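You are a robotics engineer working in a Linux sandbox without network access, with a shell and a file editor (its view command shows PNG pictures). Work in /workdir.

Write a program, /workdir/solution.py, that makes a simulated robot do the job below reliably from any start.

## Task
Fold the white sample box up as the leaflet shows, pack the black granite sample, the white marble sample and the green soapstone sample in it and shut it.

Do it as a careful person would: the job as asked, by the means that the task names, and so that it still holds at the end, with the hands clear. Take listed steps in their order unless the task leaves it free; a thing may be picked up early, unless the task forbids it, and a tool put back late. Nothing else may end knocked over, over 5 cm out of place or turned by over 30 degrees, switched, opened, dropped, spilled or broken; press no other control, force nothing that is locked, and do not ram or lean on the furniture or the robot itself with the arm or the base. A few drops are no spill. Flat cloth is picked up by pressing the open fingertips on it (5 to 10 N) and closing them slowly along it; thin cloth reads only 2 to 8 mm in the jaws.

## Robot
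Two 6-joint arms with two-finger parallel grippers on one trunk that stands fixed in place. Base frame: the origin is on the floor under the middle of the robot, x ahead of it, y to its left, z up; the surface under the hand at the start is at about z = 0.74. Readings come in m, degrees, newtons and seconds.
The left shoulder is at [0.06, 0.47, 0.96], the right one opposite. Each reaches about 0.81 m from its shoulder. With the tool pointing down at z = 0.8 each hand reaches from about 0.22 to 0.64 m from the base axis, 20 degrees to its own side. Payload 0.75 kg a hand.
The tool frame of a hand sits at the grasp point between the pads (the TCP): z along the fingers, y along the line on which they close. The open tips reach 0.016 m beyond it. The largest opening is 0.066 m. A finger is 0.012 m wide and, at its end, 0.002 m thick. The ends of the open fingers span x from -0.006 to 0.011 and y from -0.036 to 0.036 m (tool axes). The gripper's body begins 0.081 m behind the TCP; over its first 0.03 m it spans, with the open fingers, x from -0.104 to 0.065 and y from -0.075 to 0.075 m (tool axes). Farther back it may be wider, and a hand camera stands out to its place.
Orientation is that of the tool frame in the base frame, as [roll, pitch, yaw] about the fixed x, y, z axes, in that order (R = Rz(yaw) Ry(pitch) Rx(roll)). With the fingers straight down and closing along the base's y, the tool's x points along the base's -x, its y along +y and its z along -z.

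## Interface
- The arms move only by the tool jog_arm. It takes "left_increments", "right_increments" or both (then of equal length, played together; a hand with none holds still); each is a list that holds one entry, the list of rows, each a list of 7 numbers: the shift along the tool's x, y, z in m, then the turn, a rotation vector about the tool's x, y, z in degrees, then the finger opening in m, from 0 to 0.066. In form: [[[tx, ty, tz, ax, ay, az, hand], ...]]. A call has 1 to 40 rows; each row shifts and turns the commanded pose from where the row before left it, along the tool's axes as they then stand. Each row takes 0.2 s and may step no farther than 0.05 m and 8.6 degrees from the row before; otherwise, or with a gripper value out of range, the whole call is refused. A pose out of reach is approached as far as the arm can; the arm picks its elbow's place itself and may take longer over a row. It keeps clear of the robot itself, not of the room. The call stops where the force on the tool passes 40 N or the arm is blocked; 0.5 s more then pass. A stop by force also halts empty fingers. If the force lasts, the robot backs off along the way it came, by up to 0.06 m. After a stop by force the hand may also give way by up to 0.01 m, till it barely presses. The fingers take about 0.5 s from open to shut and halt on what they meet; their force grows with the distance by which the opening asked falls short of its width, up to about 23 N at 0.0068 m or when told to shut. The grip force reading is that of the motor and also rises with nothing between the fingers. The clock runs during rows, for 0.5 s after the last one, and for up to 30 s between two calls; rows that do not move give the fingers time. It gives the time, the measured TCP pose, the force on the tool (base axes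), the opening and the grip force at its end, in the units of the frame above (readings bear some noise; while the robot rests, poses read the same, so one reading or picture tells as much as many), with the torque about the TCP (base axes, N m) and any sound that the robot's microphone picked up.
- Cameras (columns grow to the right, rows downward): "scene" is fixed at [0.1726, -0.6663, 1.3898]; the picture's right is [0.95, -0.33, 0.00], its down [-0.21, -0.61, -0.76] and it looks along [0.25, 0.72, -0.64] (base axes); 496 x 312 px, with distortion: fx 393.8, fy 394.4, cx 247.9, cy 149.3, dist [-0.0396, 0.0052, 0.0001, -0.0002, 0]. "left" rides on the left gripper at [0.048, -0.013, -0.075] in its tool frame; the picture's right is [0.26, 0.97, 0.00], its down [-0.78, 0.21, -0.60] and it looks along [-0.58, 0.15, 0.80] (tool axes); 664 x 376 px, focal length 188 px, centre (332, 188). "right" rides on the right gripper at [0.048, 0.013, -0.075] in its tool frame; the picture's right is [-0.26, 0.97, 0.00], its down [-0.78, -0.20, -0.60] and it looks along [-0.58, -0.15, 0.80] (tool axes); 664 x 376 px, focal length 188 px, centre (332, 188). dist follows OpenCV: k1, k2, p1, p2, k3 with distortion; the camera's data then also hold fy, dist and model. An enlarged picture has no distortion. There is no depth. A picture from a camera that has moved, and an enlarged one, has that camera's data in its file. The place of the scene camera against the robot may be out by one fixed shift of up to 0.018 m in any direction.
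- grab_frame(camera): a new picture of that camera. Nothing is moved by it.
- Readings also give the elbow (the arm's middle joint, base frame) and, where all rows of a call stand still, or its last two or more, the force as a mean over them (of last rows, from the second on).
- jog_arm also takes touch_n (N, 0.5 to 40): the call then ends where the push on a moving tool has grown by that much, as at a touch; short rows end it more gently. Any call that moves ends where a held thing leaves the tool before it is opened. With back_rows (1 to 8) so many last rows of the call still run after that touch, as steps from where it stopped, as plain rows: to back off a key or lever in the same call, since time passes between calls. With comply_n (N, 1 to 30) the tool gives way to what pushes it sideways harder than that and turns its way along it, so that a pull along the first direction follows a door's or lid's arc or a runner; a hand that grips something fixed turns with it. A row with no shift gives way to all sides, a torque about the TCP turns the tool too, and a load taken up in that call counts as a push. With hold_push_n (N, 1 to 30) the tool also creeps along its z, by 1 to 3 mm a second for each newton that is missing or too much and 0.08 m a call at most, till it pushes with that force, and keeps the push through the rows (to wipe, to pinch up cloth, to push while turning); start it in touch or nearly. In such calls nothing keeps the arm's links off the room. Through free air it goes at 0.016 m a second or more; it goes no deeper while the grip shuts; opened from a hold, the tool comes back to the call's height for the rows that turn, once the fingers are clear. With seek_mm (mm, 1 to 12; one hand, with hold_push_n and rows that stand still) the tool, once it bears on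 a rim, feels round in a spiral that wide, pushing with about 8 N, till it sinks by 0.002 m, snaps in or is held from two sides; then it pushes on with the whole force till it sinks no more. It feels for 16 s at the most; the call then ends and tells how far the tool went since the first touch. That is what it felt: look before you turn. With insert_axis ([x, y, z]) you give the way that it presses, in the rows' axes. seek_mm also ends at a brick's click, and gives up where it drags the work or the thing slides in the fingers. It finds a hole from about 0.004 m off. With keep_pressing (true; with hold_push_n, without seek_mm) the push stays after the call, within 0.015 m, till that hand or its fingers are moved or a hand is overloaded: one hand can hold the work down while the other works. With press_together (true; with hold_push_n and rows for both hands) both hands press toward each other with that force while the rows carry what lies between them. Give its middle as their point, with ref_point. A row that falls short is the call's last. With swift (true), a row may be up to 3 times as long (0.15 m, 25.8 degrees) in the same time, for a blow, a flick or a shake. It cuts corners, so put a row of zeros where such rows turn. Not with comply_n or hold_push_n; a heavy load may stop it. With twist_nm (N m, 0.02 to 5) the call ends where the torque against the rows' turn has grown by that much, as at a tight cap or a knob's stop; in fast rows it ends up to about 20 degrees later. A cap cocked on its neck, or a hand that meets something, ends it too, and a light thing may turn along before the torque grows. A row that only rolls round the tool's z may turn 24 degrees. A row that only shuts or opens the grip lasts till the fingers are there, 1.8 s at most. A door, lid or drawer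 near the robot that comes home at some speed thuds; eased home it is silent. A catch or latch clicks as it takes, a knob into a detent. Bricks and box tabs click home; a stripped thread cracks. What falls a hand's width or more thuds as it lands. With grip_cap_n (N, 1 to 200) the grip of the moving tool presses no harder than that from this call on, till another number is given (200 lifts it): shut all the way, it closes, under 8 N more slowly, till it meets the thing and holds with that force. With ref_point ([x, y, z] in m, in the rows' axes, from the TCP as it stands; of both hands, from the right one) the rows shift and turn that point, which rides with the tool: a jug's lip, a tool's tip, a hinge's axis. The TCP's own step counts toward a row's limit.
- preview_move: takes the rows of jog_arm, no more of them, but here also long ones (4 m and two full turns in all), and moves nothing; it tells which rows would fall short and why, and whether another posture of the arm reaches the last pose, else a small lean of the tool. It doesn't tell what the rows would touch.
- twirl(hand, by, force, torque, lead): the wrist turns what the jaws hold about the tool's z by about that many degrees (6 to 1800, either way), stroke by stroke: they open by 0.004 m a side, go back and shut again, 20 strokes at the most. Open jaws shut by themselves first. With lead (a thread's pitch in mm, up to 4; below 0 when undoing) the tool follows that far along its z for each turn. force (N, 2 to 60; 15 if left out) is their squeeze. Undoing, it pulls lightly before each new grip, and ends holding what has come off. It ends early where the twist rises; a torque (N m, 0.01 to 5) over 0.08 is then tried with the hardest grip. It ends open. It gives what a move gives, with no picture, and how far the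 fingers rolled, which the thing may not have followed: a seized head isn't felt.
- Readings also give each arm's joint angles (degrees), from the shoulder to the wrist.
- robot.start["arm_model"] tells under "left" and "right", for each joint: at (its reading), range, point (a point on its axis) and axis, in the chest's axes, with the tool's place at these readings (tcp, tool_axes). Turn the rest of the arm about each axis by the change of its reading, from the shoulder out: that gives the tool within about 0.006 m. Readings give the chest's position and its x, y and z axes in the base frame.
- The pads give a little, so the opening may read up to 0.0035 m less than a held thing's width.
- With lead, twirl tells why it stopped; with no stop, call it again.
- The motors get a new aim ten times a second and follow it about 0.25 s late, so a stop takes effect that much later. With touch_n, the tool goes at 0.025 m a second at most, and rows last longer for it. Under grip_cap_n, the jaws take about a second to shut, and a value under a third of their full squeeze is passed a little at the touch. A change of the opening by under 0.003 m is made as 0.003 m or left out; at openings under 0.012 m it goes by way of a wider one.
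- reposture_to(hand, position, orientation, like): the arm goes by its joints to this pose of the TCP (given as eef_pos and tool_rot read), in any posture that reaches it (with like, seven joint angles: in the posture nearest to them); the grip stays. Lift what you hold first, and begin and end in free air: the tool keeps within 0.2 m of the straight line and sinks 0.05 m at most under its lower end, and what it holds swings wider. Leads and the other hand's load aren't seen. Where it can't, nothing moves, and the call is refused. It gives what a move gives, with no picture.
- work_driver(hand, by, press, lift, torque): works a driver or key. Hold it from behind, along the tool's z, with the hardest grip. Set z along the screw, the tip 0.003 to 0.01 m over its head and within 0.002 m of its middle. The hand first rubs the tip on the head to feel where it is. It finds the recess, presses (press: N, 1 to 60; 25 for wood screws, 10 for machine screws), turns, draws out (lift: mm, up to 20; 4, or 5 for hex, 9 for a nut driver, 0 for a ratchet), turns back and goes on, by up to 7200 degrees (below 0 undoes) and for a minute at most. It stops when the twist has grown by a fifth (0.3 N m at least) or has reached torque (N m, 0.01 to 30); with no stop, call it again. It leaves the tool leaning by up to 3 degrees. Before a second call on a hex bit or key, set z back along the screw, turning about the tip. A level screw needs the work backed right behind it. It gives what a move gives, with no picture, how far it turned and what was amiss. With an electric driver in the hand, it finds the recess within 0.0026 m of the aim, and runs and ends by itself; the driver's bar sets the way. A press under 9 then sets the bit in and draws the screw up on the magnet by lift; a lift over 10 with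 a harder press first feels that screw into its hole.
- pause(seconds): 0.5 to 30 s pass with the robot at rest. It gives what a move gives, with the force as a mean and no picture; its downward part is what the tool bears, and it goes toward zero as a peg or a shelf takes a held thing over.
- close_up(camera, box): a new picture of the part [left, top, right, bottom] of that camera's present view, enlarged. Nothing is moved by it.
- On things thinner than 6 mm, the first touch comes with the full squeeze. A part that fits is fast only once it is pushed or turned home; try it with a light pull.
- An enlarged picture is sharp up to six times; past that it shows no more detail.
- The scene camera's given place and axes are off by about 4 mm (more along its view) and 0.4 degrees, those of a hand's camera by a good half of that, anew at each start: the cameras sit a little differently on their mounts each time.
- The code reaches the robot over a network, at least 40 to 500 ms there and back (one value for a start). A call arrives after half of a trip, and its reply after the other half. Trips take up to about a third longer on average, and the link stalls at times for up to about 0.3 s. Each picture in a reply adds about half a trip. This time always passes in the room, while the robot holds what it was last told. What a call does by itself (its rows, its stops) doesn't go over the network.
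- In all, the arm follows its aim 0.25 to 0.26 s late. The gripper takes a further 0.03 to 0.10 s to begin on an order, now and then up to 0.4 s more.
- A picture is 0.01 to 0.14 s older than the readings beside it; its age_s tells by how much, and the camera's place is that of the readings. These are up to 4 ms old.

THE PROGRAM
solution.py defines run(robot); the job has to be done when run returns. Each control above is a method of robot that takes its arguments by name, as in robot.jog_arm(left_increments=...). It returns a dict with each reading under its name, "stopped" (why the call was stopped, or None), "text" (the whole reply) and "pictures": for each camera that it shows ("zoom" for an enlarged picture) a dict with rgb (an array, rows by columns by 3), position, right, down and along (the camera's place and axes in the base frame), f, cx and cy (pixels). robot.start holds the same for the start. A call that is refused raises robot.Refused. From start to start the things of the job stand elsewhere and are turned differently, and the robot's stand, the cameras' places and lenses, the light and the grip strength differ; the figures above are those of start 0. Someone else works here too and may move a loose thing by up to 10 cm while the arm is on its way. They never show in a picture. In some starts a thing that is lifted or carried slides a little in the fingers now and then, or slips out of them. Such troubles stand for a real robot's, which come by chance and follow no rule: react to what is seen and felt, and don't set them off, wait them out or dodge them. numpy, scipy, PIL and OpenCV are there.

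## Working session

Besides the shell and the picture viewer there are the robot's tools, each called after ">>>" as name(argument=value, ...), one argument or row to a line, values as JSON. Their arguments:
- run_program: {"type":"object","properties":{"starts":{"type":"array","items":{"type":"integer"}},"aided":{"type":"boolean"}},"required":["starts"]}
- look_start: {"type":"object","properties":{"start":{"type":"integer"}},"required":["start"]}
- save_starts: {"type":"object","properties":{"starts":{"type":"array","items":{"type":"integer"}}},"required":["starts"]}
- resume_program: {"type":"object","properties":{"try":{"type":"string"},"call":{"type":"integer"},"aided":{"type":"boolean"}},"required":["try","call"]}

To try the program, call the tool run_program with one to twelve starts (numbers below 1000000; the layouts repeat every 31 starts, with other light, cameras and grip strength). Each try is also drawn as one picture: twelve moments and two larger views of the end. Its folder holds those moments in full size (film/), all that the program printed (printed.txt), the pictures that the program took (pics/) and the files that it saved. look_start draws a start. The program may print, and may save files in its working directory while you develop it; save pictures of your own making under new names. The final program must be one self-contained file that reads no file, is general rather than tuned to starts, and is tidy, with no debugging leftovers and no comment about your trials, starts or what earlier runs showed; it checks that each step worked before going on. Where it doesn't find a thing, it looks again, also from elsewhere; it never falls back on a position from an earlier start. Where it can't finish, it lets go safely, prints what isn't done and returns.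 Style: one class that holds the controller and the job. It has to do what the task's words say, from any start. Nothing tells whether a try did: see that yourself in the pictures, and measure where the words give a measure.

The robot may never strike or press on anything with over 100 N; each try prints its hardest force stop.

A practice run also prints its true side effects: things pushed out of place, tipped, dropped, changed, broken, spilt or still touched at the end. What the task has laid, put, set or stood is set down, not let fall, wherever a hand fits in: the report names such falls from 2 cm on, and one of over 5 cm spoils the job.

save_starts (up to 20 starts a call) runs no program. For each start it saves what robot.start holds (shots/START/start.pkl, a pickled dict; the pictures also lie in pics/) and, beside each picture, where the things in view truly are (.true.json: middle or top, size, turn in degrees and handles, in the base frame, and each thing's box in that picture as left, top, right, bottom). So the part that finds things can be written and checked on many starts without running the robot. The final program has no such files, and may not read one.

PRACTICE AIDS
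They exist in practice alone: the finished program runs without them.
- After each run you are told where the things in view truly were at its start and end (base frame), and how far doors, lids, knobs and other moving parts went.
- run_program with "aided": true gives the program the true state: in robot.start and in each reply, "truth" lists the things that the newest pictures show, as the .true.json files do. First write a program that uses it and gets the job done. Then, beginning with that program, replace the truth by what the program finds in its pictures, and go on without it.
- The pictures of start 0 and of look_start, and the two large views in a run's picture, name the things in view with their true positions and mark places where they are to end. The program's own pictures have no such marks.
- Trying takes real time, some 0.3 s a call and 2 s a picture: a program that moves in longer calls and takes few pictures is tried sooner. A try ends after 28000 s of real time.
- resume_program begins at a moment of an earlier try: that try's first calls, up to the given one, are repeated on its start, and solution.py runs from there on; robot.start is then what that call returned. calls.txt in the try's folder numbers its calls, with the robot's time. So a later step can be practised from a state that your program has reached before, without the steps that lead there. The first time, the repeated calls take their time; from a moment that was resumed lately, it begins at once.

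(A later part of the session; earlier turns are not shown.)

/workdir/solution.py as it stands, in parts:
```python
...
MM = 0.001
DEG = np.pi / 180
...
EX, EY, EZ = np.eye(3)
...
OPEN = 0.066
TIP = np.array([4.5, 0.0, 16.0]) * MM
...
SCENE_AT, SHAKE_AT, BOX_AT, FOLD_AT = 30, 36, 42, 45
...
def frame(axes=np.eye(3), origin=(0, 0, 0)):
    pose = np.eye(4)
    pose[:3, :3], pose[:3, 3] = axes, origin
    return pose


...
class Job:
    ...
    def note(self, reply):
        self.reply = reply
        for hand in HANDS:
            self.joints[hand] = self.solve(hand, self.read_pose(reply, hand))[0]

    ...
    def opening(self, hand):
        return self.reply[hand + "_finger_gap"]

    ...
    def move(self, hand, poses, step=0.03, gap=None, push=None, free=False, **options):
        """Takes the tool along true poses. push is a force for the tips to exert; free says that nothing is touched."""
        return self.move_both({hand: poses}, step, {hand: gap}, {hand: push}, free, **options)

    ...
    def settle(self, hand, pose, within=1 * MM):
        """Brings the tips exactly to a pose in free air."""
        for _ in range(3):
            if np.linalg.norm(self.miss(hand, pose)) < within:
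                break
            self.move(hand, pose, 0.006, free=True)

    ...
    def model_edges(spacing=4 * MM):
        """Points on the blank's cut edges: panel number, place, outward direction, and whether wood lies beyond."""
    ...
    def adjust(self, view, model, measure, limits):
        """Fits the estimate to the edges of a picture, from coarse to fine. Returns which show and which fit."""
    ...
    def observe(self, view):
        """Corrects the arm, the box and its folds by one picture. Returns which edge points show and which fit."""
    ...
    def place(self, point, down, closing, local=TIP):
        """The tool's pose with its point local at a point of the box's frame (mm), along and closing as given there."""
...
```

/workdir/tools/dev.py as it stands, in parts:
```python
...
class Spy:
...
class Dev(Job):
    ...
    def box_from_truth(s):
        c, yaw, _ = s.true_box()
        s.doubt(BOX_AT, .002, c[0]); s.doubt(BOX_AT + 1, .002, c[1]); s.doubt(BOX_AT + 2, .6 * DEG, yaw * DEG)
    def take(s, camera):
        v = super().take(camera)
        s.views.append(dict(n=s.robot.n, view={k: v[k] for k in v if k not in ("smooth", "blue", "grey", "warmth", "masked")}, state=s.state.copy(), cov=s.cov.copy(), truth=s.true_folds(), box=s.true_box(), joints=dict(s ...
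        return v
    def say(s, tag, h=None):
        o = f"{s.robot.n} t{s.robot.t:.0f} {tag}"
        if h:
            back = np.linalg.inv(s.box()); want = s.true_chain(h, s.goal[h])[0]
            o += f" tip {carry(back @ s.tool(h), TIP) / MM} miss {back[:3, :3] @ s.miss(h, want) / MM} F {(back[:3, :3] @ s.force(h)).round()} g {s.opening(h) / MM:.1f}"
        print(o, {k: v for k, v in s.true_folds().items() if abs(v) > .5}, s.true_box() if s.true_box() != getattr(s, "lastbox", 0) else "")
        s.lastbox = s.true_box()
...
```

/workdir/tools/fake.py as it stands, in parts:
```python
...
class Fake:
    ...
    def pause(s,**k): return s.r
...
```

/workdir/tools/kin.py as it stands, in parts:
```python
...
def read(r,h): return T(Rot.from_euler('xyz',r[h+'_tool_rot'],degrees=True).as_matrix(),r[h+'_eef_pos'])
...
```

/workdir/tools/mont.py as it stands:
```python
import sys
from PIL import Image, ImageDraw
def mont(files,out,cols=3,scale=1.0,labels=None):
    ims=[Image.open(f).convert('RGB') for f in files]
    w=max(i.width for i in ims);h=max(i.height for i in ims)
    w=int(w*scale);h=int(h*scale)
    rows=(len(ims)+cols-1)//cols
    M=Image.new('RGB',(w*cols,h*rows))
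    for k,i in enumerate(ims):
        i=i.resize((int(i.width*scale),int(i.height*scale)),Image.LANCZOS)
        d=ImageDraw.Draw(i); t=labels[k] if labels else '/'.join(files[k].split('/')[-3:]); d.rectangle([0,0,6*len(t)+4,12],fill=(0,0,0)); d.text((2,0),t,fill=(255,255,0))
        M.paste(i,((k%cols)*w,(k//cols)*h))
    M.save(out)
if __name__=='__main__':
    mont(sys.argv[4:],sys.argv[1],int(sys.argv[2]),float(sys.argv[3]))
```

```bash
cd /workdir; cat src/20_see.py src/30_plan.py tools/dev.py tools/x1.py tools/b.sh
```

```text
    # ---------------------------------------------------------------- the model of the box

    @staticmethod
    def model_edges(spacing=4 * MM):
        """Points on the blank's cut edges: panel number, place, outward direction, and whether wood lies beyond."""
        found = []

        def add(name, a, b, outward, wide):
            count = max(1, int(np.linalg.norm(b - a) / spacing))
            for share in (np.arange(count) + 0.5) / count:
                found.append((NAMES.index(name), *(a + share * (b - a)), 0, *outward, 0, wide))

        for name, (_, _, _, outline, uncut) in PANELS.items():
            corners = np.array(outline) * MM
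            following = np.roll(corners, -1, 0)
            sense = np.sign(np.sum(corners[:, 0] * following[:, 1] - corners[:, 1] * following[:, 0]))
            for k, (a, b) in enumerate(zip(corners, following)):
                if k not in uncut:
                    along = unit(b - a)
                    slit = name in ("front", "back") or ("ear" in name and k == 4)
                    add(name, a, b, sense * np.array([along[1], -along[0]]), not slit)
        for s in (1, -1):
            for y, outward in ((SLOT[2], 1), (SLOT[3], -1)):
                add("base", np.array([s * SLOT[0], y]) * MM, np.array([s * SLOT[1], y]) * MM, (0, outward), False)
        found = np.array(found)
        return found[:, 0].astype(int), found[:, 1:4], found[:, 4:7], found[:, 7] > 0

    def box(self):
        """The frame of the box: the middle of its base, on the table."""
        x, y, yaw = self.state[BOX_AT:BOX_AT + 3]
        return frame(turn(EZ * yaw), (x, y, TABLE))

    def fold(self, name):
        return self.state[FOLD_AT + NAMES.index(name)] / DEG

    def panel_poses(self, folds=None):
        """For each panel, the pose that takes the flat blank's coordinates to the room. folds overrides angles."""
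        poses = {}
        for name, (parent, pivot, axis, _, _) in PANELS.items():
            if parent is None:
                poses[name] = self.box()
            else:
                angle = (folds or {}).get(name, self.fold(name))
                axes, pivot = turn(np.r_[axis, 0] * angle * DEG), np.r_[np.array(pivot) * MM, CARD / 2]
                poses[name] = poses[parent] @ frame(axes, pivot - axes @ pivot)
        return poses

    def doubt(self, index, spread, value=None):
        """Forgets what is known of one estimated quantity."""
        self.cov[index], self.cov[:, index] = 0, 0
        self.cov[index, index] = spread ** 2
        if value is not None:
            self.state[index] = value

    def doubt_box(self, shift, yaw):
        for k, spread in enumerate((shift, shift, yaw)):
            self.cov[BOX_AT + k, BOX_AT + k] += spread ** 2

    def expect(self, name, angle, spread):
        self.doubt(FOLD_AT + NAMES.index(name), spread * DEG, angle * DEG)

    # ---------------------------------------------------------------- the cameras

    def take(self, camera):
        """A picture, with the channels that the searches use."""
        return self.prepare(camera, self.robot.grab_frame(camera=camera)["pictures"][camera])

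    def prepare(self, camera, picture):
        rgb = cv2.GaussianBlur(picture["rgb"].astype("f4"), (0, 0), 0.7)
        bright = np.percentile(rgb.max(2), 90)
        dark = cv2.morphologyEx((rgb.max(2) < 0.3 * bright).astype("u1"), cv2.MORPH_OPEN, np.ones((7, 7), "u1"))
        view = dict(picture, camera=camera, smooth=rgb, blue=rgb[..., 2] / bright, grey=rgb.mean(2) / bright,
                    warmth=(rgb[..., 0] - rgb[..., 2]) / (rgb[..., 0] + rgb[..., 2] + 10),
                    masked=cv2.dilate(dark, np.ones((7, 7), "u1")))
        if camera in HANDS:
            view["joints"], view["gap"] = self.joints[camera].copy(), self.opening(camera)
        return view

    def mount(self, hand):
        own = self.state[ARM_AT[hand]:]
        shift, axes = MOUNT[hand]
        return frame(turn(np.array(axes) * DEG) @ turn(own[9:12]), np.array(shift) * MM + own[6:9])

    def camera(self, view):
        """The camera's pose, and its twist (velocity at the origin, rate of turn) for each estimated quantity."""
        twists = np.zeros((STATE_SIZE, 6))

        def spin(index, axes, point):
            twists[index:index + len(axes)] = np.c_[np.cross(point, axes), axes]

        if view["camera"] == "scene":
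            own = self.state[SCENE_AT:]
            axes = Rotation.from_matrix(np.c_[view["right"], view["down"], view["along"]]).as_matrix()
            pose = frame(turn(own[3:6]) @ axes, view["position"] + own[:3])
            twists[SCENE_AT:SCENE_AT + 3, :3] = np.eye(3)
            spin(SCENE_AT + 3, np.eye(3), pose[:3, 3])
            return pose, twists
        hand, shake = view["camera"], self.state[SHAKE_AT:SHAKE_AT + 6]
        at = ARM_AT[hand]
        tool, points, axes = self.true_chain(hand, view["joints"])
        tool = frame(turn(shake[3:]) @ tool[:3, :3], tool[:3, 3] + shake[:3])
        pose = tool @ self.mount(hand)
        spin(at, axes, points)
        twists[at + 6:at + 9, :3] = tool[:3, :3].T
        spin(at + 9, pose[:3, :3].T, pose[:3, 3])
        twists[at + 12:at + 15, :3] = twists[SHAKE_AT:SHAKE_AT + 3, :3] = np.eye(3)
        spin(SHAKE_AT + 3, np.eye(3), tool[:3, 3])
        return pose, twists

    @staticmethod
    def project(view, pose, points):
        """Pixels and depths of points."""
        local = (np.asarray(points) - pose[:3, 3]) @ pose[:3, :3]
        flat = local[..., :2] / np.maximum(local[..., 2:], 1e-3)
        if view.get("dist") is not None:
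            square = np.minimum(np.sum(flat ** 2, -1, keepdims=True), 2.0)
            flat = flat * (1 + view["dist"][0] * square + view["dist"][1] * square ** 2)
        return flat * (view["f"], view.get("fy", view["f"])) + (view["cx"] - 0.5, view["cy"] - 0.5), local[..., 2]

    def across(self, view, pose, points, along, outward):
        """Pixels of edge points, the edge's outward normal in the picture, and how a shift in the room moves it."""
        pixels, depth = self.project(view, pose, points)
        slope = np.stack([self.project(view, pose, points + 1e-4 * e)[0] - pixels for e in np.eye(3)], -1) / 1e-4
        tangent = unit(np.einsum("nij,nj->ni", slope, along))
        normal = np.c_[tangent[:, 1], -tangent[:, 0]]
        normal *= np.sign(np.einsum("ni,nij,nj->n", normal, slope, outward))[:, None]
        size = np.array(view["grey"].shape[::-1])
        inside = (depth > 0.02) & (pixels > 3).all(1) & (pixels < size - 4).all(1)
        return pixels, normal, np.einsum("ni,nij->nj", normal, slope), inside

    def hidden(self, eye, points, poses):
        """Which points lie behind a panel, as seen from the eye."""
        behind = np.zeros(len(points), bool)
        for name, pose in poses.items():
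            back = np.linalg.inv(pose)
            start, ends = carry(back, eye) - EZ * CARD / 2, carry(back, points) - EZ * CARD / 2
            crossing = (start[2] * ends[:, 2] < 0) & (np.abs(ends[:, 2]) > 0.6 * CARD)
            hit = start[:2] + (ends[crossing, :2] - start[:2]) * (start[2] / (start[2] - ends[crossing, 2:]))
            behind[crossing] |= self.outside_by(name, hit) < 2 * MM
        return behind

    @staticmethod
    def outside_by(name, points):
        """How far points in a panel's plane lie outside its convex outline; below zero inside."""
        corners = cv2.convexHull(np.array(PANELS[name][3], "f4"))[:, 0] * MM
        along = unit(np.roll(corners, -1, 0) - corners)
        normals = np.c_[along[:, 1], -along[:, 0]]
        return (points @ normals.T - np.sum(corners * normals, 1)).max(-1)

    def box_points(self, view, folds=None, visible_only=True):
        """The cut edges on the faces that the camera sees: pixels, normals, derivatives by the state, and which show."""
        owner, flat, outward, _ = self.edges
        pose, twists = self.camera(view)
        poses = self.panel_poses(folds)
        stack = np.array([poses[name] for name in NAMES])
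        axes, origin = stack[owner, :3, :3], stack[owner, :3, 3]
        points = np.einsum("nij,nj->ni", axes, flat + EZ * CARD / 2) + origin
        facing = np.sum(unit(pose[:3, 3] - points) * axes[:, :, 2], 1)
        points += axes[:, :, 2] * np.sign(facing)[:, None] * CARD / 2
        outward = np.einsum("nij,nj->ni", axes, outward)
        pixels, normal, slope, shows = self.across(view, pose, points, np.cross(outward, axes[:, :, 2]), outward)
        shows &= np.abs(facing) > 0.12
        if visible_only:
            shows[shows] = ~self.hidden(pose[:3, 3], points[shows], poses)
        wrench = np.c_[slope, np.cross(points, slope)]
        jacobian = -wrench @ twists.T
        jacobian[:, BOX_AT:BOX_AT + 2] = slope[:, :2]
        jacobian[:, BOX_AT + 2] = wrench @ np.r_[np.cross(poses["base"][:3, 3], EZ), EZ]
        moves = np.eye(len(NAMES), dtype=bool)
        for k, name in enumerate(NAMES[1:], 1):
            parent, pivot, axis = PANELS[name][:3]
            moves[k] |= moves[NAMES.index(parent)]
            axis, pivot = poses[name][:3, :3] @ np.r_[axis, 0], carry(poses[name], np.r_[np.array(pivot) * MM, CARD / 2])
            jacobian[:, FOLD_AT + k] = wrench @ np.r_[np.cross(pivot, axis), axis]
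        jacobian[:, FOLD_AT:] *= moves[owner]
        return pixels, normal, jacobian, shows

    def finger_points(self, view):
        """As box_points, for the outline of the two open fingertips in their own hand's picture."""
        hand = view["camera"]
        points, along, outward = [], [], []
        for s in (1, -1):
            near, far = np.array([9.0, s * 500 * view["gap"], 16]), np.array([-0.6, s * 500 * view["gap"], 16])
            for a, b, out in ((near, far, EZ), (far, far + (-8.8, s * 2.4, -25), -EX),
                              (near + (0, s * 2.5, 0), near + (5.3, s * 12.6, -25), EX + s * EY)):
                for share in np.linspace(0.2, 0.8, 6):
                    points.append((a + share * (b - a)) * MM)
                    along.append(unit(b - a))
                    outward.append(out)
        points, pose = np.array(points), self.mount(hand)
        pixels, normal, slope, shows = self.across(view, pose, points, np.array(along), np.array(outward, float))
        jacobian = np.zeros((len(points), STATE_SIZE))
        at = ARM_AT[hand]
        jacobian[:, at + 6:at + 9] = -slope
        jacobian[:, at + 9:at + 12] = -np.cross(points - pose[:3, 3], slope) @ pose[:3, :3]
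        return pixels, normal, jacobian, shows

    @staticmethod
    def strongest_step(image, mask, pixels, normal, reach, width, least):
        """Along each normal, where the image falls most steeply within reach: offsets, and which are clear."""
        pitch = 1.0 if reach.max() > 8 else 0.5
        offsets = np.arange(-np.ceil(reach.max()) - 3, np.ceil(reach.max()) + 3.01, pitch)
        grid = pixels[:, None] + normal[:, None] * offsets[None, :, None]
        drop = sample(image, grid - normal[:, None] * width / 2) - sample(image, grid + normal[:, None] * width / 2)
        if mask is not None:
            drop *= sample(mask, grid) == 0
        peak = np.zeros_like(drop)
        peak[:, 1:-1] = drop[:, 1:-1] * ((drop[:, 1:-1] >= drop[:, :-2]) & (drop[:, 1:-1] >= drop[:, 2:]))
        peak *= np.abs(offsets) <= reach[:, None]
        best = np.clip((peak * np.exp(-0.5 * (offsets / reach[:, None]) ** 2)).argmax(1), 1, len(offsets) - 2)
        a, b, c = (drop[np.arange(len(best)), best + k] for k in (-1, 0, 1))
        clear = (peak[np.arange(len(best)), best] > least) & (a > 0) & (c > 0)
        return offsets[best] + pitch * np.clip(0.5 * (a - c) / (a - 2 * b + c - 1e-9), -1, 1), clear

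    def adjust(self, view, model, measure, limits):
        """Fits the estimate to the edges of a picture, from coarse to fine. Returns which show and which fit."""
        prior, cov = self.state.copy(), self.cov
        fitting = shows = None
        gain = np.zeros_like(cov)
        for limit in limits:
            pixels, normal, jacobian, shows = model(view)
            reach = np.clip(2.5 + 3 * np.sqrt(np.sum(jacobian @ cov * jacobian, 1)), 0, limit)
            fitting = np.zeros(len(shows), bool)
            if not shows.any():
                break
            used = np.flatnonzero(shows)
            offset, clear = measure(view, used, pixels[used], normal[used], reach[used])
            used, offset = used[clear], offset[clear]
            jacobian, scale = jacobian[used], np.maximum(reach[used] / 4, 0.7)
            target = offset + jacobian @ (self.state - prior)
            error = offset / 2
            for _ in range(5):
                weight = 1 / (1 + (error / scale) ** 2) / np.maximum(scale, 1.0) ** 2
                information = jacobian.T @ (jacobian * weight[:, None])
                gain = np.linalg.solve(np.eye(STATE_SIZE) + cov @ information, cov)
                change = gain @ (jacobian.T @ (weight * target))
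                error = target - jacobian @ change
            self.state = prior + change
            fitting[used] = np.abs(error) < 1.2
        if fitting.any():
            self.cov = (gain + gain.T) / 2
        return shows, fitting

    def measure_card(self, view, used, pixels, normal, reach):
        fine = self.strongest_step(view["blue"], view["masked"], pixels, normal, np.minimum(reach, 8), 1.0, 0.035)
        if reach.max() <= 8:
            return fine
        offset, clear = self.strongest_step(-view["warmth"], view["masked"], pixels, normal, reach, 4.0, 0.08)
        return np.where(reach > 8, offset, fine[0]), np.where(reach > 8, clear & self.edges[3][used], fine[1])

    def measure_fingers(self, view, _, pixels, normal, reach):
        return self.strongest_step(-view["grey"], None, pixels, normal, reach, 1.0, 0.08)

    def observe(self, view):
        """Corrects the arm, the box and its folds by one picture. Returns which edge points show and which fit."""
        hand = view["camera"]
        for k in range(6):
            self.doubt(SHAKE_AT + k, 0.4 * MM if k < 3 else 0.12 * DEG, 0.0)
        if hand in HANDS:
            travel = np.linalg.norm((view["joints"] - self.seen_at[hand]) * (1, 1, 1, 1, 1, 0.3))
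            joints = np.arange(6) + ARM_AT[hand]
            self.cov[joints, joints] += (0.1 * DEG) ** 2 * min(travel, 1.5)
            self.seen_at[hand] = view["joints"]
        shows, fitting = self.adjust(view, self.box_points, self.measure_card, (40, 28, 18, 12, 8, 5, 3, 3))
        shows[shows] = sample(view["masked"], self.box_points(view, visible_only=False)[0][None, shows])[0] == 0
        return shows, fitting

    # ---------------------------------------------------------------- poses of the tool

    def place(self, point, down, closing, local=TIP):
        """The tool's pose with its point local at a point of the box's frame (mm), along and closing as given there."""
        z = unit(down)
        y = unit(closing - z * (z @ closing))
        axes = np.c_[np.cross(y, z), y, z]
        return self.box() @ frame(axes, np.array(point) * MM - axes @ local)



import pickle
np.set_printoptions(precision=1, suppress=True, linewidth=200)
SHORT = {"front": "front wall", "top": "wall top", "inner": "inner wall", "back": "back wall", "lid": "lid", "flap": "lid flap"}
for _e, _w in (("R", "right"), ("L", "left")):
    SHORT.update({"side" + _e: _w + " side", "front ear" + _e: _w + " front ear", "back ear" + _e: _w + " back ear", "wing" + _e: _w + " lid wing"})


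class Spy:
    def __init__(s, robot):
        s.r, s.start, s.Refused, s.n, s.truth = robot, robot.start, robot.Refused, 0, {}
        s.keep(robot.start)
    def keep(s, r):
        s.fresh = set()
        for t in r.get("truth") or []:
            s.truth[t["name"]] = t; s.fresh.add(t["name"])
        if "t" in r: s.t = r["t"]
    def __getattr__(s, name):
        def call(**k):
            r = getattr(s.r, name)(**k); s.n += 1; s.keep(r)
            extra = [l for l in r["text"].split("\n") if l != "taken" and not l.startswith(("left_", "right_", "chest", "t:", "left joints", "right joints"))]
            if extra: print("   !!", s.n, " | ".join(extra)[:250])
            return r
        return call


class Dev(Job):
    def __init__(s, robot):
        s.views = []
        super().__init__(Spy(robot))
    def true_folds(s):
        return {n: s.robot.truth["white sample box " + w]["now"] for n, w in SHORT.items() if "white sample box " + w in s.robot.fresh}
    def true_box(s):
        b = s.robot.truth.get("white sample box")
        return b and (b["centre"], b["yaw"], b["tilt"])
    def box_from_truth(s):
        c, yaw, _ = s.true_box()
        s.doubt(BOX_AT, .002, c[0]); s.doubt(BOX_AT + 1, .002, c[1]); s.doubt(BOX_AT + 2, .6 * DEG, yaw * DEG)
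    def take(s, camera):
        v = super().take(camera)
        s.views.append(dict(n=s.robot.n, view={k: v[k] for k in v if k not in ("smooth", "blue", "grey", "warmth", "masked")}, state=s.state.copy(), cov=s.cov.copy(), truth=s.true_folds(), box=s.true_box(), joints=dict(s.joints), gaps={h: s.opening(h) for h in HANDS}))
        return v
    def say(s, tag, h=None):
        o = f"{s.robot.n} t{s.robot.t:.0f} {tag}"
        if h:
            back = np.linalg.inv(s.box()); want = s.true_chain(h, s.goal[h])[0]
            o += f" tip {carry(back @ s.tool(h), TIP) / MM} miss {back[:3, :3] @ s.miss(h, want) / MM} F {(back[:3, :3] @ s.force(h)).round()} g {s.opening(h) / MM:.1f}"
        print(o, {k: v for k, v in s.true_folds().items() if abs(v) > .5}, s.true_box() if s.true_box() != getattr(s, "lastbox", 0) else "")
        s.lastbox = s.true_box()
    def dump(s):
        keep = {k: v for k, v in s.__dict__.items() if k not in ("robot", "views", "reply")}
        pickle.dump(dict(start={k: v for k, v in s.robot.start.items()}, views=s.views, keep=keep), open("log.pkl", "wb"))


def run(robot):
    job = Exp(robot)
    try:
        job.go()
    finally:
        job.dump()


class Exp(Dev):
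    def look(s, h, pose=None):
        if pose is not None: s.move(h, pose, free=True)
        v = s.take(h)
        if s.opening(h) > .06:
            a, b = s.adjust(v, s.finger_points, s.measure_fingers, (14, 8, 4, 3)); print("  fingers", a.sum(), b.sum(), s.state[ARM_AT[h] + 6:][:3] / MM)
        a, b = s.observe(v)
        print(s.robot.n, "look", h, a.sum(), b.sum(), s.state[BOX_AT:BOX_AT + 3] / (MM, MM, DEG), s.state[ARM_AT[h]:][:6] / DEG, "shake", s.state[SHAKE_AT:][:3] / MM)
    def go(s):
        s.box_from_truth()
        D = np.diag([-1., 1, -1])
        s.move("right", frame(D, [.35, -.25, .95]), free=True)
        for p, d, c in (((90, -30, 130), (0, 0, -1), -EY), ((130, -40, 80), (-.2, .1, -1), EX)):
            s.look("left", s.place(p, d, c))
        s.move("left", frame(D, [.35, .3, .95]), free=True)
        for p, d, c in (((90, 130, 130), (-.1, -.2, -1), -EY), ((30, 60, 70), (-.1, -.4, -1), -EX)):
            s.look("right", s.place(p, d, c))
        P = lambda z: s.place((30, 60, z), (-.1, -.4, -1), -EX)
        s.move("right", P(15), .01, gap=0, free=True); s.say("above", "right")
        s.move("right", P(3), .004, push=-15 * EZ); s.say("hold", "right")
        b = 20 * DEG
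        def Q(x, z, b=b): return s.place((x, -10, z), (-np.sin(b), 0, -np.cos(b)), EX, TIP + EY * OPEN / 2)
        s.look("left", Q(166, 30))
        s.move("left", Q(166, 5), .005, free=True); s.settle("left", Q(166, 5)); s.say("pre", "left")
        s.take("scene"); s.take("left")
        s.move("left", Q(166, 0), .003, push=-3 * EZ); s.say("down", "left")
        inward = s.box()[:3, :3] @ -EX
        s.move("left", Q(156.6, 0), .003, push=-2 * EZ + 2 * inward); s.say("edge", "left")
        s.move("left", Q(156.6, .5), .003, push=4 * inward); s.say("edge", "left")
        s.take("left")
        for a in (5, 10, 20, 30, 45, 60, 75, 90):
            r = 45 if a < 40 else 40
            c, sn = np.cos(a * DEG), np.sin(a * DEG)
            s.move("left", Q(111.5 + r * c + 1.5 * sn * (a > 40), 1 + r * sn), .003, push=(4 if a < 40 else 1) * inward); s.say(f"a{a}", "left")
            if a in (20, 45, 90): s.take("left")
        s.move("left", Q(165, 30), .006); s.say("off", "left"); s.take("left"); s.take("scene")
        s.note(s.robot.pause(seconds=3)); s.say("later", "left")
#!/bin/sh
cd /workdir; cat src/*.py tools/dev.py tools/$1.py > solution.py; python3 -m py_compile solution.py
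```

```bash
cd /workdir; ls start0/pics; ls shots/0 shots/0/pics; python3 - <<'E'
import json
d=json.load(open('shots/0/pics/000_scene.true.json'))
for t in (d if isinstance(d,list) else d.get('things',d)): print(t)
E
ls view | head -50; cat tools/fake.py
```

```text
000_left.json
000_left.png
000_right.json
000_right.png
000_scene.json
000_scene.png
shots/0:
pics
start.pkl

shots/0/pics:
000_left.json
000_left.png
000_left.true.json
000_right.json
000_right.png
000_right.true.json
000_scene.json
000_scene.png
000_scene.true.json
{'name': 'white sample box', 'centre': [0.371, 0.058, 0.741], 'size': [0.223, 0.143, 0.003], 'yaw': -141.0, 'tilt': 0, 'foot_top_z': [0.74, 0.743], 'box': [178, 122, 274, 191]}
{'name': 'black granite sample', 'centre': [0.372, 0.325, 0.749], 'size': [0.05, 0.075, 0.018], 'yaw': -87.0, 'tilt': 0, 'foot_top_z': [0.74, 0.758], 'box': [196, 88, 217, 105]}
{'name': 'white sample box inside', 'top': [0.372, 0.057, 0.743], 'size': [0.196, 0.106], 'yaw': -141.0}
{'name': 'white marble sample', 'centre': [0.488, 0.417, 0.749], 'size': [0.05, 0.075, 0.018], 'yaw': -115.0, 'tilt': 0, 'foot_top_z': [0.74, 0.758], 'box': [217, 70, 241, 83]}
{'name': 'green soapstone sample', 'centre': [0.522, -0.314, 0.749], 'size': [0.05, 0.075, 0.018], 'yaw': -177.0, 'tilt': 0, 'foot_top_z': [0.74, 0.758], 'box': [339, 231, 384, 274]}
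{'name': 'white sample box right back ear', 'centre': [0.326, -0.099, 0.741], 'handles': [[0.341, -0.111, 0.741]], 'moves': 'turns', 'axis': [-0.78, -0.63, 0.0], 'pivot': [0.31, -0.08, 0.741], 'now': 0.0, 'shut_open': [90.0, 0.0], 'box': [215, 191, 245, 210]}
{'name': 'white sample box back wall', 'centre': [0.431, -0.015, 0.741], 'moves': 'turns', 'axis': [-0.78, -0.63, 0.0], 'pivot': [0.416, 0.003, 0.741], 'now': -0.0, 'shut_open': [90.0, 0.0], 'box': [227, 139, 291, 199]}
{'name': 'white sample box right side', 'centre': [0.267, -0.026, 0.741], 'moves': 'turns', 'axis': [-0.63, 0.78, 0.0], 'pivot': [0.285, -0.012, 0.741], 'now': 0.0, 'shut_open': [90.0, 0.0], 'box': [166, 169, 227, 203]}
{'name': 'white sample box right lid wing', 'centre': [0.392, -0.164, 0.741], 'handles': [[0.389, -0.18, 0.741]], 'moves': 'turns', 'axis': [-0.63, 0.78, 0.0], 'pivot': [0.404, -0.151, 0.741], 'now': 0.0, 'shut_open': [90.0, 0.0], 'box': [247, 199, 296, 230]}
{'name': 'white sample box lid', 'centre': [0.487, -0.084, 0.741], 'moves': 'turns', 'axis': [-0.78, -0.63, 0.0], 'pivot': [0.445, -0.032, 0.741], 'now': -0.0, 'shut_open': [90.0, 0.0], 'box': [245, 146, 338, 223]}
{'name': 'white sample box right front ear', 'centre': [0.206, 0.049, 0.741], 'handles': [[0.195, 0.069, 0.741]], 'moves': 'turns', 'axis': [0.78, 0.63, 0.0], 'pivot': [0.224, 0.026, 0.741], 'now': -0.0, 'shut_open': [90.0, 0.0], 'box': [151, 161, 178, 179]}
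{'name': 'white sample box front wall', 'centre': [0.312, 0.132, 0.741], 'moves': 'turns', 'axis': [0.78, 0.63, 0.0], 'pivot': [0.326, 0.114, 0.741], 'now': -0.0, 'shut_open': [90.0, 0.0], 'box': [163, 117, 229, 169]}
{'name': 'white sample box left front ear', 'centre': [0.414, 0.218, 0.741], 'handles': [[0.393, 0.229, 0.741]], 'moves': 'turns', 'axis': [0.78, 0.63, 0.0], 'pivot': [0.433, 0.196, 0.741], 'now': -0.0, 'shut_open': [90.0, 0.0], 'box': [214, 110, 239, 122]}
{'name': 'white sample box wall top', 'centre': [0.295, 0.152, 0.741], 'moves': 'turns', 'axis': [0.78, 0.63, 0.0], 'pivot': [0.298, 0.149, 0.741], 'now': -0.0, 'shut_open': [90.0, 0.0], 'box': [162, 117, 215, 161]}
{'name': 'white sample box left back ear', 'centre': [0.534, 0.07, 0.741], 'handles': [[0.539, 0.049, 0.741]], 'moves': 'turns', 'axis': [-0.78, -0.63, 0.0], 'pivot': [0.519, 0.09, 0.741], 'now': 0.0, 'shut_open': [90.0, 0.0], 'box': [274, 130, 297, 145]}
{'name': 'white sample box left side', 'centre': [0.475, 0.143, 0.741], 'moves': 'turns', 'axis': [0.63, -0.78, 0.0], 'pivot': [0.458, 0.129, 0.741], 'now': 0.0, 'shut_open': [90.0, 0.0], 'box': [231, 114, 281, 138]}
a.png
blank_top.png
m_left.png
m_right.png
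"""A kinematic stand-in for dry runs: finds crashes and reach errors without the simulator."""
import sys,pickle,json,runpy,numpy as np
from scipy.spatial.transform import Rotation as R
class Fake:
    Refused=RuntimeError
    def __init__(s,n):
        s.start=pickle.load(open(f'/workdir/shots/{n}/start.pkl','rb'));T={}
        for c in ['scene','left','right']:
            for t in json.load(open(f'/workdir/shots/{n}/pics/000_{c}.true.json'))['things']: T[t['name']]=t
        s.start['truth']=list(T.values());s.r=dict(s.start);s.r['text']=''
    def jog_arm(s,**k):
        s.r=dict(s.r)
        for h in ('left','right'):
            if h+'_increments' in k:
                p=np.array(s.r[h+'_eef_pos']);q=R.from_euler('xyz',s.r[h+'_tool_rot'],degrees=True)
                for w in k[h+'_increments'][0]:
                    p=p+q.apply(w[:3]);q=q*R.from_rotvec(w[3:6],degrees=True);s.r[h+'_finger_gap']=w[6]
                s.r[h+'_eef_pos']=list(p);s.r[h+'_tool_rot']=list(q.as_euler('xyz',degrees=True));n=len(k[h+'_increments'][0])
        s.r['t']+=.7+.2*n
        return s.r
    def pause(s,**k): return s.r
    def grab_frame(s,camera):
        p=dict(s.start['pictures'][camera]);p['rgb']=p['rgb']*0+128
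        return dict(text='',pictures={camera:p},stopped=None)
    def close_up(s,camera,box): return dict(text='',pictures={'zoom':s.grab_frame(camera)['pictures'][camera]},stopped=None)
if __name__=='__main__':
    import os;os.chdir('/tmp');runpy.run_path('/workdir/solution.py')['run'](Fake(int(sys.argv[1])))
```

View /workdir/start0/pics/000_scene.png

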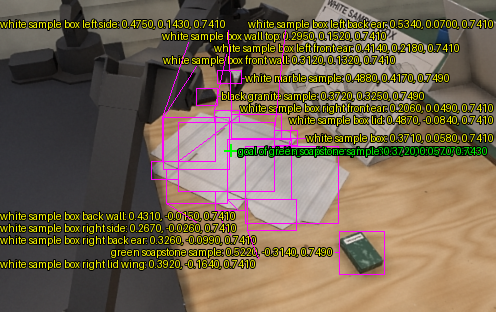

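```bash
cd /workdir; head -12 runs/011_start29/calls.txt | cut -c1-160; python3 - <<'E'
import json,glob,collections
names=collections.Counter(); H={}
for n in range(31):
    T={}
    for c in ['scene','left','right']:
        for t in json.load(open(f'shots/{n}/pics/000_{c}.true.json'))['things']: T[t['name']]=t
    for k in T: names[k]+=1
    b=T.get('white sample box')
    print(n, b and (b['centre'][:2], b['yaw']%360), [(T[k]['centre'][:2]) if k in T else None for k in ('black granite sample','white marble sample','green soapstone sample')])
print([k for k in names if not k.startswith('white sample box')])
E
```

```text
1 2.6 s jog_arm
2 5.7 s jog_arm
3 6.0 s grab_frame
4 10.6 s jog_arm
5 10.9 s grab_frame
6 15.3 s jog_arm
7 18.2 s jog_arm
8 18.6 s grab_frame
9 23.0 s jog_arm
10 23.4 s grab_frame
11 26.4 s jog_arm
12 28.0 s jog_arm
0 ([0.371, 0.058], 219.0) [[0.372, 0.325], [0.488, 0.417], [0.522, -0.314]]
1 ([0.432, 0.06], 143.0) [[0.353, 0.415], [0.517, 0.371], [0.342, -0.324]]
2 ([0.309, -0.001], 21.0) [[0.498, 0.301], [0.339, 0.364], [0.312, -0.403]]
3 ([0.405, 0.0], 351.0) [[0.312, 0.329], [0.494, 0.339], [0.366, -0.353]]
4 ([0.307, 0.164], 171.0) [[0.288, 0.415], [0.405, 0.419], [0.328, -0.227]]
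5 ([0.368, 0.093], 157.0) [[0.432, 0.345], [0.498, 0.464], [0.437, -0.265]]
6 ([0.402, 0.101], 198.0) [[0.353, 0.374], [0.506, 0.325], [0.302, -0.411]]
7 ([0.368, 0.106], 146.0) [[0.489, 0.392], [0.349, 0.346], [0.317, -0.328]]
8 ([0.346, 0.047], 192.0) [[0.344, 0.432], [0.45, 0.277], [0.393, -0.403]]
9 ([0.417, 0.181], 170.0) [[0.429, 0.393], [0.576, 0.423], [0.381, -0.205]]
10 ([0.314, 0.192], 204.0) [[0.49, 0.372], [0.284, 0.488], [0.428, -0.228]]
11 ([0.38, -0.009], 186.0) [[0.425, 0.262], [0.408, 0.409], [0.557, -0.36]]
12 ([0.39, 0.095], 156.0) [[0.523, 0.269], [0.372, 0.442], [0.37, -0.454]]
13 ([0.452, 0.067], 159.0) [[0.349, 0.349], [0.495, 0.314], [0.514, -0.283]]
14 ([0.42, 0.112], 155.0) [[0.318, 0.325], [0.629, 0.296], [0.403, -0.268]]
15 ([0.426, 0.088], 192.0) [[0.504, 0.406], [0.539, 0.273], [0.402, -0.325]]
16 ([0.394, 0.033], 201.0) [[0.345, 0.404], [0.469, 0.374], [0.505, -0.401]]
17 ([0.405, 0.047], 157.0) [[0.562, 0.27], [0.573, 0.407], [0.431, -0.325]]
18 ([0.396, 0.019], 189.0) [[0.347, 0.387], [0.459, 0.362], [0.307, -0.311]]
19 ([0.368, 0.119], 159.0) [[0.442, 0.441], [0.642, 0.346], [0.324, -0.306]]
20 ([0.396, 0.148], 177.0) [[0.333, 0.367], [0.608, 0.275], [0.339, -0.402]]
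21 ([0.358, 0.124], 151.0) [[0.479, 0.426], [0.345, 0.388], [0.463, -0.277]]
22 ([0.435, 0.043], 162.0) [[0.296, 0.26], [0.408, 0.303], [0.44, -0.349]]
23 ([0.367, 0.036], 200.0) [[0.38, 0.289], [0.496, 0.389], [0.407, -0.339]]
24 ([0.364, 0.029], 175.0) [[0.51, 0.432], [0.31, 0.36], [0.312, -0.338]]
25 ([0.363, 0.059], 212.0) [[0.333, 0.413], [0.454, 0.331], [0.3, -0.342]]
26 ([0.445, 0.015], 162.0) [[0.326, 0.271], [0.517, 0.353], [0.361, -0.307]]
27 ([0.442, 0.13], 173.0) [[0.345, 0.429], [0.473, 0.453], [0.317, -0.305]]
28 ([0.41, 0.053], 164.0) [[0.391, 0.321], [0.498, 0.381], [0.378, -0.28]]
29 ([0.468, 0.083], 179.0) [[0.573, 0.327], [0.449, 0.303], [0.413, -0.293]]
30 ([0.351, -0.037], 29.0) [[0.375, 0.397], [0.437, 0.307], [0.362, -0.36]]
['black granite sample', 'white marble sample', 'green soapstone sample', 'leaflet']
```

```bash
cd /workdir; python3 - <<'E'
s=open('tools/dev.py').read()
s=s[:s.index('    def dump(s):')]+'''    def mark(s, name):
        keep = {k: v for k, v in s.__dict__.items() if k not in ("robot", "views", "reply", "marks", "edges")}
        s.marks[name] = (s.robot.n, pickle.dumps(keep)); print("MARK", name, s.robot.n)
    def dump(s):
        keep = {k: v for k, v in s.__dict__.items() if k not in ("robot", "views", "reply", "marks")}
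        pickle.dump(dict(start={k: v for k, v in s.robot.start.items()}, views=s.views, keep=keep, marks=s.marks), open("log.pkl", "wb"))
    def look(s, h, pose=None):
        if pose is not None: s.move(h, pose, free=True)
        v = s.take(h)
        if s.opening(h) > .06:
            a, b = s.adjust(v, s.finger_points, s.measure_fingers, (14, 8, 4, 3))
        a, b = s.observe(v)
        print(s.robot.n, "look", h, a.sum(), b.sum(), s.state[BOX_AT:BOX_AT + 3] / (MM, MM, DEG))


def run(robot):
    import base64, zlib
    if RESUME:
        job = Exp.__new__(Exp)
        job.__dict__.update(pickle.loads(zlib.decompress(base64.b64decode(RESUME[2]))))
        job.robot, job.views, job.marks, job.edges = Spy(robot), [], {}, job.model_edges()
        job.robot.n, job.reply = RESUME[1], robot.start
    else:
        job = Exp(robot)
    try:
        stages = job.STAGES[job.STAGES.index(RESUME[0]) + 1:] if RESUME else job.STAGES
        for name in stages:
            getattr(job, name)()
            job.note(job.robot.pause(seconds=.5)); job.mark(name)
    finally:
        job.dump()
'''
s=s.replace("        s.views = []\n","        s.views, s.marks = [], {}\n")
open('tools/dev.py','w').write(s)
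open('tools/b.py','w').write('''"""b.py x2 [run mark]: builds solution.py for an experiment, optionally resuming after a marked stage."""
import sys,glob,pickle,zlib,base64,py_compile
src="".join(open(f).read() for f in sorted(glob.glob('/workdir/src/*.py')))
res=None
if len(sys.argv)>2:
    d=glob.glob(f'/workdir/runs/{int(sys.argv[2]):03d}_*')[0]
    n,b=pickle.load(open(d+'/log.pkl','rb'))['marks'][sys.argv[3]]
    res=(sys.argv[3],n,base64.b64encode(zlib.compress(b)).decode()); print('resume',d,'call',n)
open('/workdir/solution.py','w').write(src+open('/workdir/tools/dev.py').read()+open(f'/workdir/tools/{sys.argv[1]}.py').read()+f"\\nRESUME = {res!r}\\n")
py_compile.compile('/workdir/solution.py',doraise=True)
''')
open('tools/x2.py','w').write('''

class Exp(Dev):
    STAGES = ["cal", "pinch", "bend"]
    def cal(s):
        s.box_from_truth()
        D = np.diag([-1., 1, -1])
        s.move("left", frame(D, [.35, .3, .95]), free=True)
        for p, d, c in (((90, 130, 130), (-.1, -.2, -1), -EY), ((30, 60, 70), (-.1, -.4, -1), -EX)):
            s.look("right", s.place(p, d, c))
        s.move("right", frame(D, [.35, -.25, .95]), free=True)
        for p, d, c in (((90, -30, 130), (0, 0, -1), -EY), ((130, -10, 50), (0, .1, -1), EX)):
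            s.look("left", s.place(p, d, c))
    def pinch(s):
        def Q(z, b, g): return s.place((98, -10, z), (np.sin(b * DEG), 0, -np.cos(b * DEG)), EX, TIP - EY * g / 2)
        s.move("left", Q(10, -3, OPEN), .01, free=True); s.settle("left", Q(10, -3, OPEN)); s.say("above", "left")
        s.move("left", Q(3, -3, OPEN), .003, push=-12 * EZ); s.say("down", "left")
        s.take("left")
        s.move("left", Q(3, -3, .056), .003, gap=.056, push=-12 * EZ); s.say("squeeze", "left")
        for a in (5, 10, 20, 30, 45):
            v = np.array([13.5 + 45 * np.cos(a * DEG), 45 * np.sin(a * DEG) - 3])
            b, g = np.arctan2(v[1], v[0]) / DEG, np.hypot(*v) * MM - .003
            s.move("left", Q(3, b, g), .003, gap=g, push=-12 * EZ); s.say(f"a{a}", "left")
            if a in (20, 45): s.take("left")
        s.move("left", Q(3, b, OPEN), .003, gap=OPEN, push=-3 * EZ); s.say("open", "left")
        s.move("left", Q(70, 10, OPEN), .01); s.say("up", "left"); s.take("left")
    def bend(s):
        b = 20 * DEG
        def Q(x, z, b=b): return s.place((x, -10, z), (-np.sin(b), 0, -np.cos(b)), EX, TIP - EY * OPEN / 2 * 0)
        s.move("left", Q(175, 70), gap=0, free=True)
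        P = lambda z: s.place((0, 10, z), (.2, -.6, -1), -EX)
        s.move("right", [P(80), P(15)], .02, gap=0, free=True)
        s.move("right", P(3), .004, push=-15 * EZ); s.say("hold", "right")
        s.move("left", Q(175, 4), .01, free=True)
        s.move("left", Q(150, 3), .004); s.say("under", "left")
        for top in (60, 90, 110, 130):
            arc = [Q(111.5 + 35 * np.cos(a * DEG) + 4 * np.sin(a * DEG), 1.5 + 35 * np.sin(a * DEG) - 4 * np.cos(a * DEG), 20 * DEG if a < 60 else 45 * DEG) for a in range(20, top + 1, 10)]
            s.move("left", arc, .006); s.say(f"to{top}", "left")
            s.move("left", arc[::-1], .01); s.say(f"back", "left")
        s.note(s.robot.pause(seconds=10)); s.say("later", "left"); s.take("left")
''')
E
python3 tools/b.py x2 && python3 tools/fake.py 29 | tail -5
```

```text
26 t36 up tip [130.1  -9.9  77.3] miss [-0.4  0.1  1.5] F [0. 0. 1.] g 66.0 {} 
   !! 27 
   !! 28 
MARK pinch 28
   !! 29 Traceback (most recent call last):
  File "/workdir/tools/fake.py", line 27, in <module>
    import os;os.chdir('/tmp');runpy.run_path('/workdir/solution.py')['run'](Fake(int(sys.argv[1])))
                               ~~~~~~~~~~~~~~~~~~~~~~~~~~~~~~~~~~~~~~~~~~~~~^^^^^^^^^^^^^^^^^^^^^^^^
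  File "/workdir/solution.py", line 650, in run
    getattr(job, name)()
    ~~~~~~~~~~~~~~~~~~^^
  File "/workdir/solution.py", line 685, in bend
    s.move("right", [P(80), P(15)], .02, gap=0, free=True)
    ~~~~~~^^^^^^^^^^^^^^^^^^^^^^^^^^^^^^^^^^^^^^^^^^^^^^^^
  File "/workdir/solution.py", line 266, in move
    return self.move_both({hand: poses}, step, {hand: gap}, {hand: push}, free, **options)
           ~~~~~~~~~~~~~~^^^^^^^^^^^^^^^^^^^^^^^^^^^^^^^^^^^^^^^^^^^^^^^^^^^^^^^^^^^^^^^^^
  File "/workdir/solution.py", line 270, in move_both
    points = {h: self.waypoints(h, list(np.reshape(p, (-1, 4, 4))), step, (pushes or {}).get(h))
                 ~~~~~~~~~~~~~~^^^^^^^^^^^^^^^^^^^^^^^^^^^^^^^^^^^^^^^^^^^^^^^^^^^^^^^^^^^^^^^^^
  File "/workdir/solution.py", line 207, in waypoints
    raise RuntimeError(f"the {hand} hand cannot reach along its way")
RuntimeError: the right hand cannot reach along its way
```

```bash
cd /workdir; python3 tools/fake.py 18 2>&1| tail -3
```

```text
  File "/workdir/solution.py", line 207, in waypoints
    raise RuntimeError(f"the {hand} hand cannot reach along its way")
RuntimeError: the left hand cannot reach along its way
```

>>> run_program(
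  starts=[18],
  aided=true,
)

```text
start 18: the program crashed; ended at 46 s after 27 calls; force stops 0; side effects: none; picture: runs/012_start18/film.png
truly, at the start (base frame, m): white sample box middle [0.396, 0.019, 0.741], turned -171.0 degrees; black granite sample middle [0.347, 0.387, 0.749], turned -31.0 degrees; white sample box inside top [0.397, 0.017, 0.743], turned -171.0 degrees; white marble sample middle [0.459, 0.362, 0.749], turned -65.0 degrees; green soapstone sample middle [0.307, -0.311, 0.749], turned 130.0 degrees; white sample box inner wall middle [0.374, 0.163, 0.741], turned to 0.0 degrees (shut 90.0, open 0.0); white sample box wall top middle [0.378, 0.138, 0.741], turned to -0.0 degrees (shut 90.0, open 0.0); white sample box right back ear middle [0.279, -0.094, 0.741], turned to 0.0 degrees (shut 90.0, open 0.0); white sample box right side middle [0.264, -0.002, 0.741], turned to 0.0 degrees (shut 90.0, open 0.0); white sample box front wall middle [0.382, 0.112, 0.741], turned to -0.0 degrees (shut 90.0, open 0.0); white sample box right lid wing middle [0.303, -0.184, 0.741], turned to 0.0 degrees (shut 90.0, open 0.0); white sample box left front ear middle [0.514, 0.135, 0.741], turned to -0.0 degrees (shut 90.0, open 0.0); white sample box back wall middle [0.411, -0.074, 0.741], turned to -0.0 degrees (shut 90.0, open 0.0); white sample box right front ear middle [0.249, 0.094, 0.741], turned to -0.0 degrees (shut 90.0, open 0.0); white sample box lid middle [0.425, -0.162, 0.741], turned to -0.0 degrees (shut 90.0, open 0.0); white sample box left side middle [0.529, 0.04, 0.741], turned to 0.0 degrees (shut 90.0, open 0.0)
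truly, at the end (base frame, m): white sample box middle [0.4, 0.016, 0.742], turned -171.0 degrees; black granite sample middle [0.347, 0.387, 0.749], turned -31.0 degrees; white sample box inside top [0.401, 0.015, 0.743], turned -171.0 degrees; white marble sample middle [0.459, 0.362, 0.749], turned -65.0 degrees; green soapstone sample middle [0.307, -0.311, 0.749], turned 130.0 degrees; white sample box right side middle [0.268, -0.004, 0.742], turned to 1.3 degrees (shut 90.0, open 0.0); white sample box right front ear middle [0.253, 0.092, 0.742], turned to 0.0 degrees (shut 90.0, open 0.0); white sample box right back ear middle [0.282, -0.097, 0.742], turned to 0.0 degrees (shut 90.0, open 0.0); white sample box front wall middle [0.386, 0.11, 0.742], turned to 0.0 degrees (shut 90.0, open 0.0); white sample box wall top middle [0.382, 0.135, 0.742], turned to -0.0 degrees (shut 90.0, open 0.0); white sample box back wall middle [0.415, -0.077, 0.742], turned to -0.0 degrees (shut 90.0, open 0.0); white sample box inner wall middle [0.378, 0.16, 0.742], turned to -0.0 degrees (shut 90.0, open 0.0); white sample box right lid wing middle [0.306, -0.186, 0.742], turned to 0.0 degrees (shut 90.0, open 0.0); white sample box lid flap middle [0.441, -0.248, 0.741], turned to 0.0 degrees (shut 90.0, open 0.0); white sample box lid middle [0.428, -0.165, 0.742], turned to 0.0 degrees (shut 90.0, open 0.0); white sample box left side middle [0.533, 0.037, 0.742], turned to 0.0 degrees (shut 90.0, open 0.0)
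truly, parts that move: white sample box inner wall turns from 90 (shut) to 0 (open) degrees: 0 at the start, 0 to 0 on the way, -0 at the end; white sample box wall top turns from 90 (shut) to 0 (open) degrees: -0 at the start, -0 to -0 on the way, -0 at the end; white sample box right back ear turns from 90 (shut) to 0 (open) degrees: 0 at the start, 0 to 0 on the way, 0 at the end; white sample box right side turns from 90 (shut) to 0 (open) degrees: 0 at the start, 0 to 1.3 on the way, 1.3 at the end; white sample box front wall turns from 90 (shut) to 0 (open) degrees: -0 at the start, -0 to -0 on the way, 0 at the end; white sample box right lid wing turns from 90 (shut) to 0 (open) degrees: 0 at the start, 0 to 0 on the way, 0 at the end; white sample box left front ear turns from 90 (shut) to 0 (open) degrees: -0 at the start, -0 to -0 on the way, 0 at the end; white sample box back wall turns from 90 (shut) to 0 (open) degrees: -0 at the start, -0 to -0 on the way, -0 at the end
3 look right 274 271 [ 395.7   19.8 -171.5]
5 look right 169 161 [ 396.1   19.9 -171.3]
8 look left 295 286 [ 396.    19.5 -171.2]
10 look left 119 117 [ 395.7   19.6 -171.1]
MARK cal 11
13 t27 above tip [130.8 -10.6   8.2] miss [-0.2 -0.6 -0.1] F [  2. -10.   3.] g 66.0 {} ([0.396, 0.019, 0.741], -171.0, 0)
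14 t29 down tip [132.8 -12.7   1.6] miss [ 1.9 -2.7  0.3] F [ 1.  0. 20.] g 66.0 {} 
16 t30 squeeze tip [129.5 -12.2   2. ] miss [ 3.6 -2.2  0.5] F [  5. -13.  19.] g 55.8 {} ([0.395, 0.019, 0.741], -171.0, 0)
17 t32 a5 tip [129.  -12.2   3.6] miss [ 3.4 -2.2  0.2] F [  5. -13.  19.] g 55.2 {'sideR': 1.3} 
18 t33 a10 tip [128.9 -12.2   5.6] miss [ 3.5 -2.2  0.3] F [  5. -12.  17.] g 55.2 {'sideR': 1.3} 
19 t35 a20 tip [127.6 -12.2   9. ] miss [ 3.2 -2.2  0.2] F [  7. -11.  17.] g 54.6 {'sideR': 1.3} ([0.396, 0.018, 0.741], -171.0, 0)
21 t37 a30 tip [126.  -11.7  12.3] miss [ 3.2 -1.7  0. ] F [  9. -13.  18.] g 54.0 {'sideR': 1.3} 
22 t39 a45 tip [121.1 -11.2  15.8] miss [ 1.7 -1.2 -0.8] F [ 10. -12.  20.] g 48.0 {'sideR': 1.3} 
24 t41 open tip [123.   -8.   20.8] miss [-2.9  2.   0.1] F [-6. 11.  3.] g 65.4 {'sideR': 1.3} ([0.401, 0.015, 0.741], -171.0, 0)
25 t44 up tip [131.5 -11.6  68.1] miss [ 1.  -1.6 -7.6] F [-4. 12. -4.] g 66.0 {'sideR': 1.3} ([0.4, 0.016, 0.742], -171.0, 0)
MARK pinch 27
Traceback (most recent call last):
  File "solution.py", line 650, in run
    getattr(job, name)()
    ~~~~~~~~~~~~~~~~~~^^
  File "solution.py", line 683, in bend
    s.move("left", Q(175, 70), gap=0, free=True)
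    ~~~~~~^^^^^^^^^^^^^^^^^^^^^^^^^^^^^^^^^^^^^^
  File "solution.py", line 266, in move
    return self.move_both({hand: poses}, step, {hand: gap}, {hand: push}, free, **options)
           ~~~~~~~~~~~~~~^^^^^^^^^^^^^^^^^^^^^^^^^^^^^^^^^^^^^^^^^^^^^^^^^^^^^^^^^^^^^^^^^
  File "solution.py", line 270, in move_both
    points = {h: self.waypoints(h, list(np.reshape(p, (-1, 4, 4))), step, (pushes or {}).get(h))
                 ~~~~~~~~~~~~~~^^^^^^^^^^^^^^^^^^^^^^^^^^^^^^^^^^^^^^^^^^^^^^^^^^^^^^^^^^^^^^^^^
  File "solution.py", line 207, in waypoints
    raise RuntimeError(f"the {hand} hand cannot reach along its way")
RuntimeError: the left hand cannot reach along its way
```

```bash
cd /workdir; ls runs/012_start18/pics runs/012_start18/film; python3 tools/mont.py view/a.png 2 1 $(ls runs/012_start18/pics/*left.png | tail -4)
```

```text
runs/012_start18/film:
00_0s.png
01_9s.png
02_9s.png
03_17s.png
04_22s.png
05_22s.png
06_29s.png
07_29s.png
08_35s.png
09_41s.png
10_41s.png
11_46s.png

runs/012_start18/pics:
000_left.json
000_left.png
000_right.json
000_right.png
000_scene.json
000_scene.png
003_right.json
003_right.png
006_right.json
006_right.png
010_left.json
010_left.png
012_left.json
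012_left.png
019_left.json
019_left.png
025_left.json
025_left.png
028_left.json
028_left.png
032_left.json
032_left.png
```

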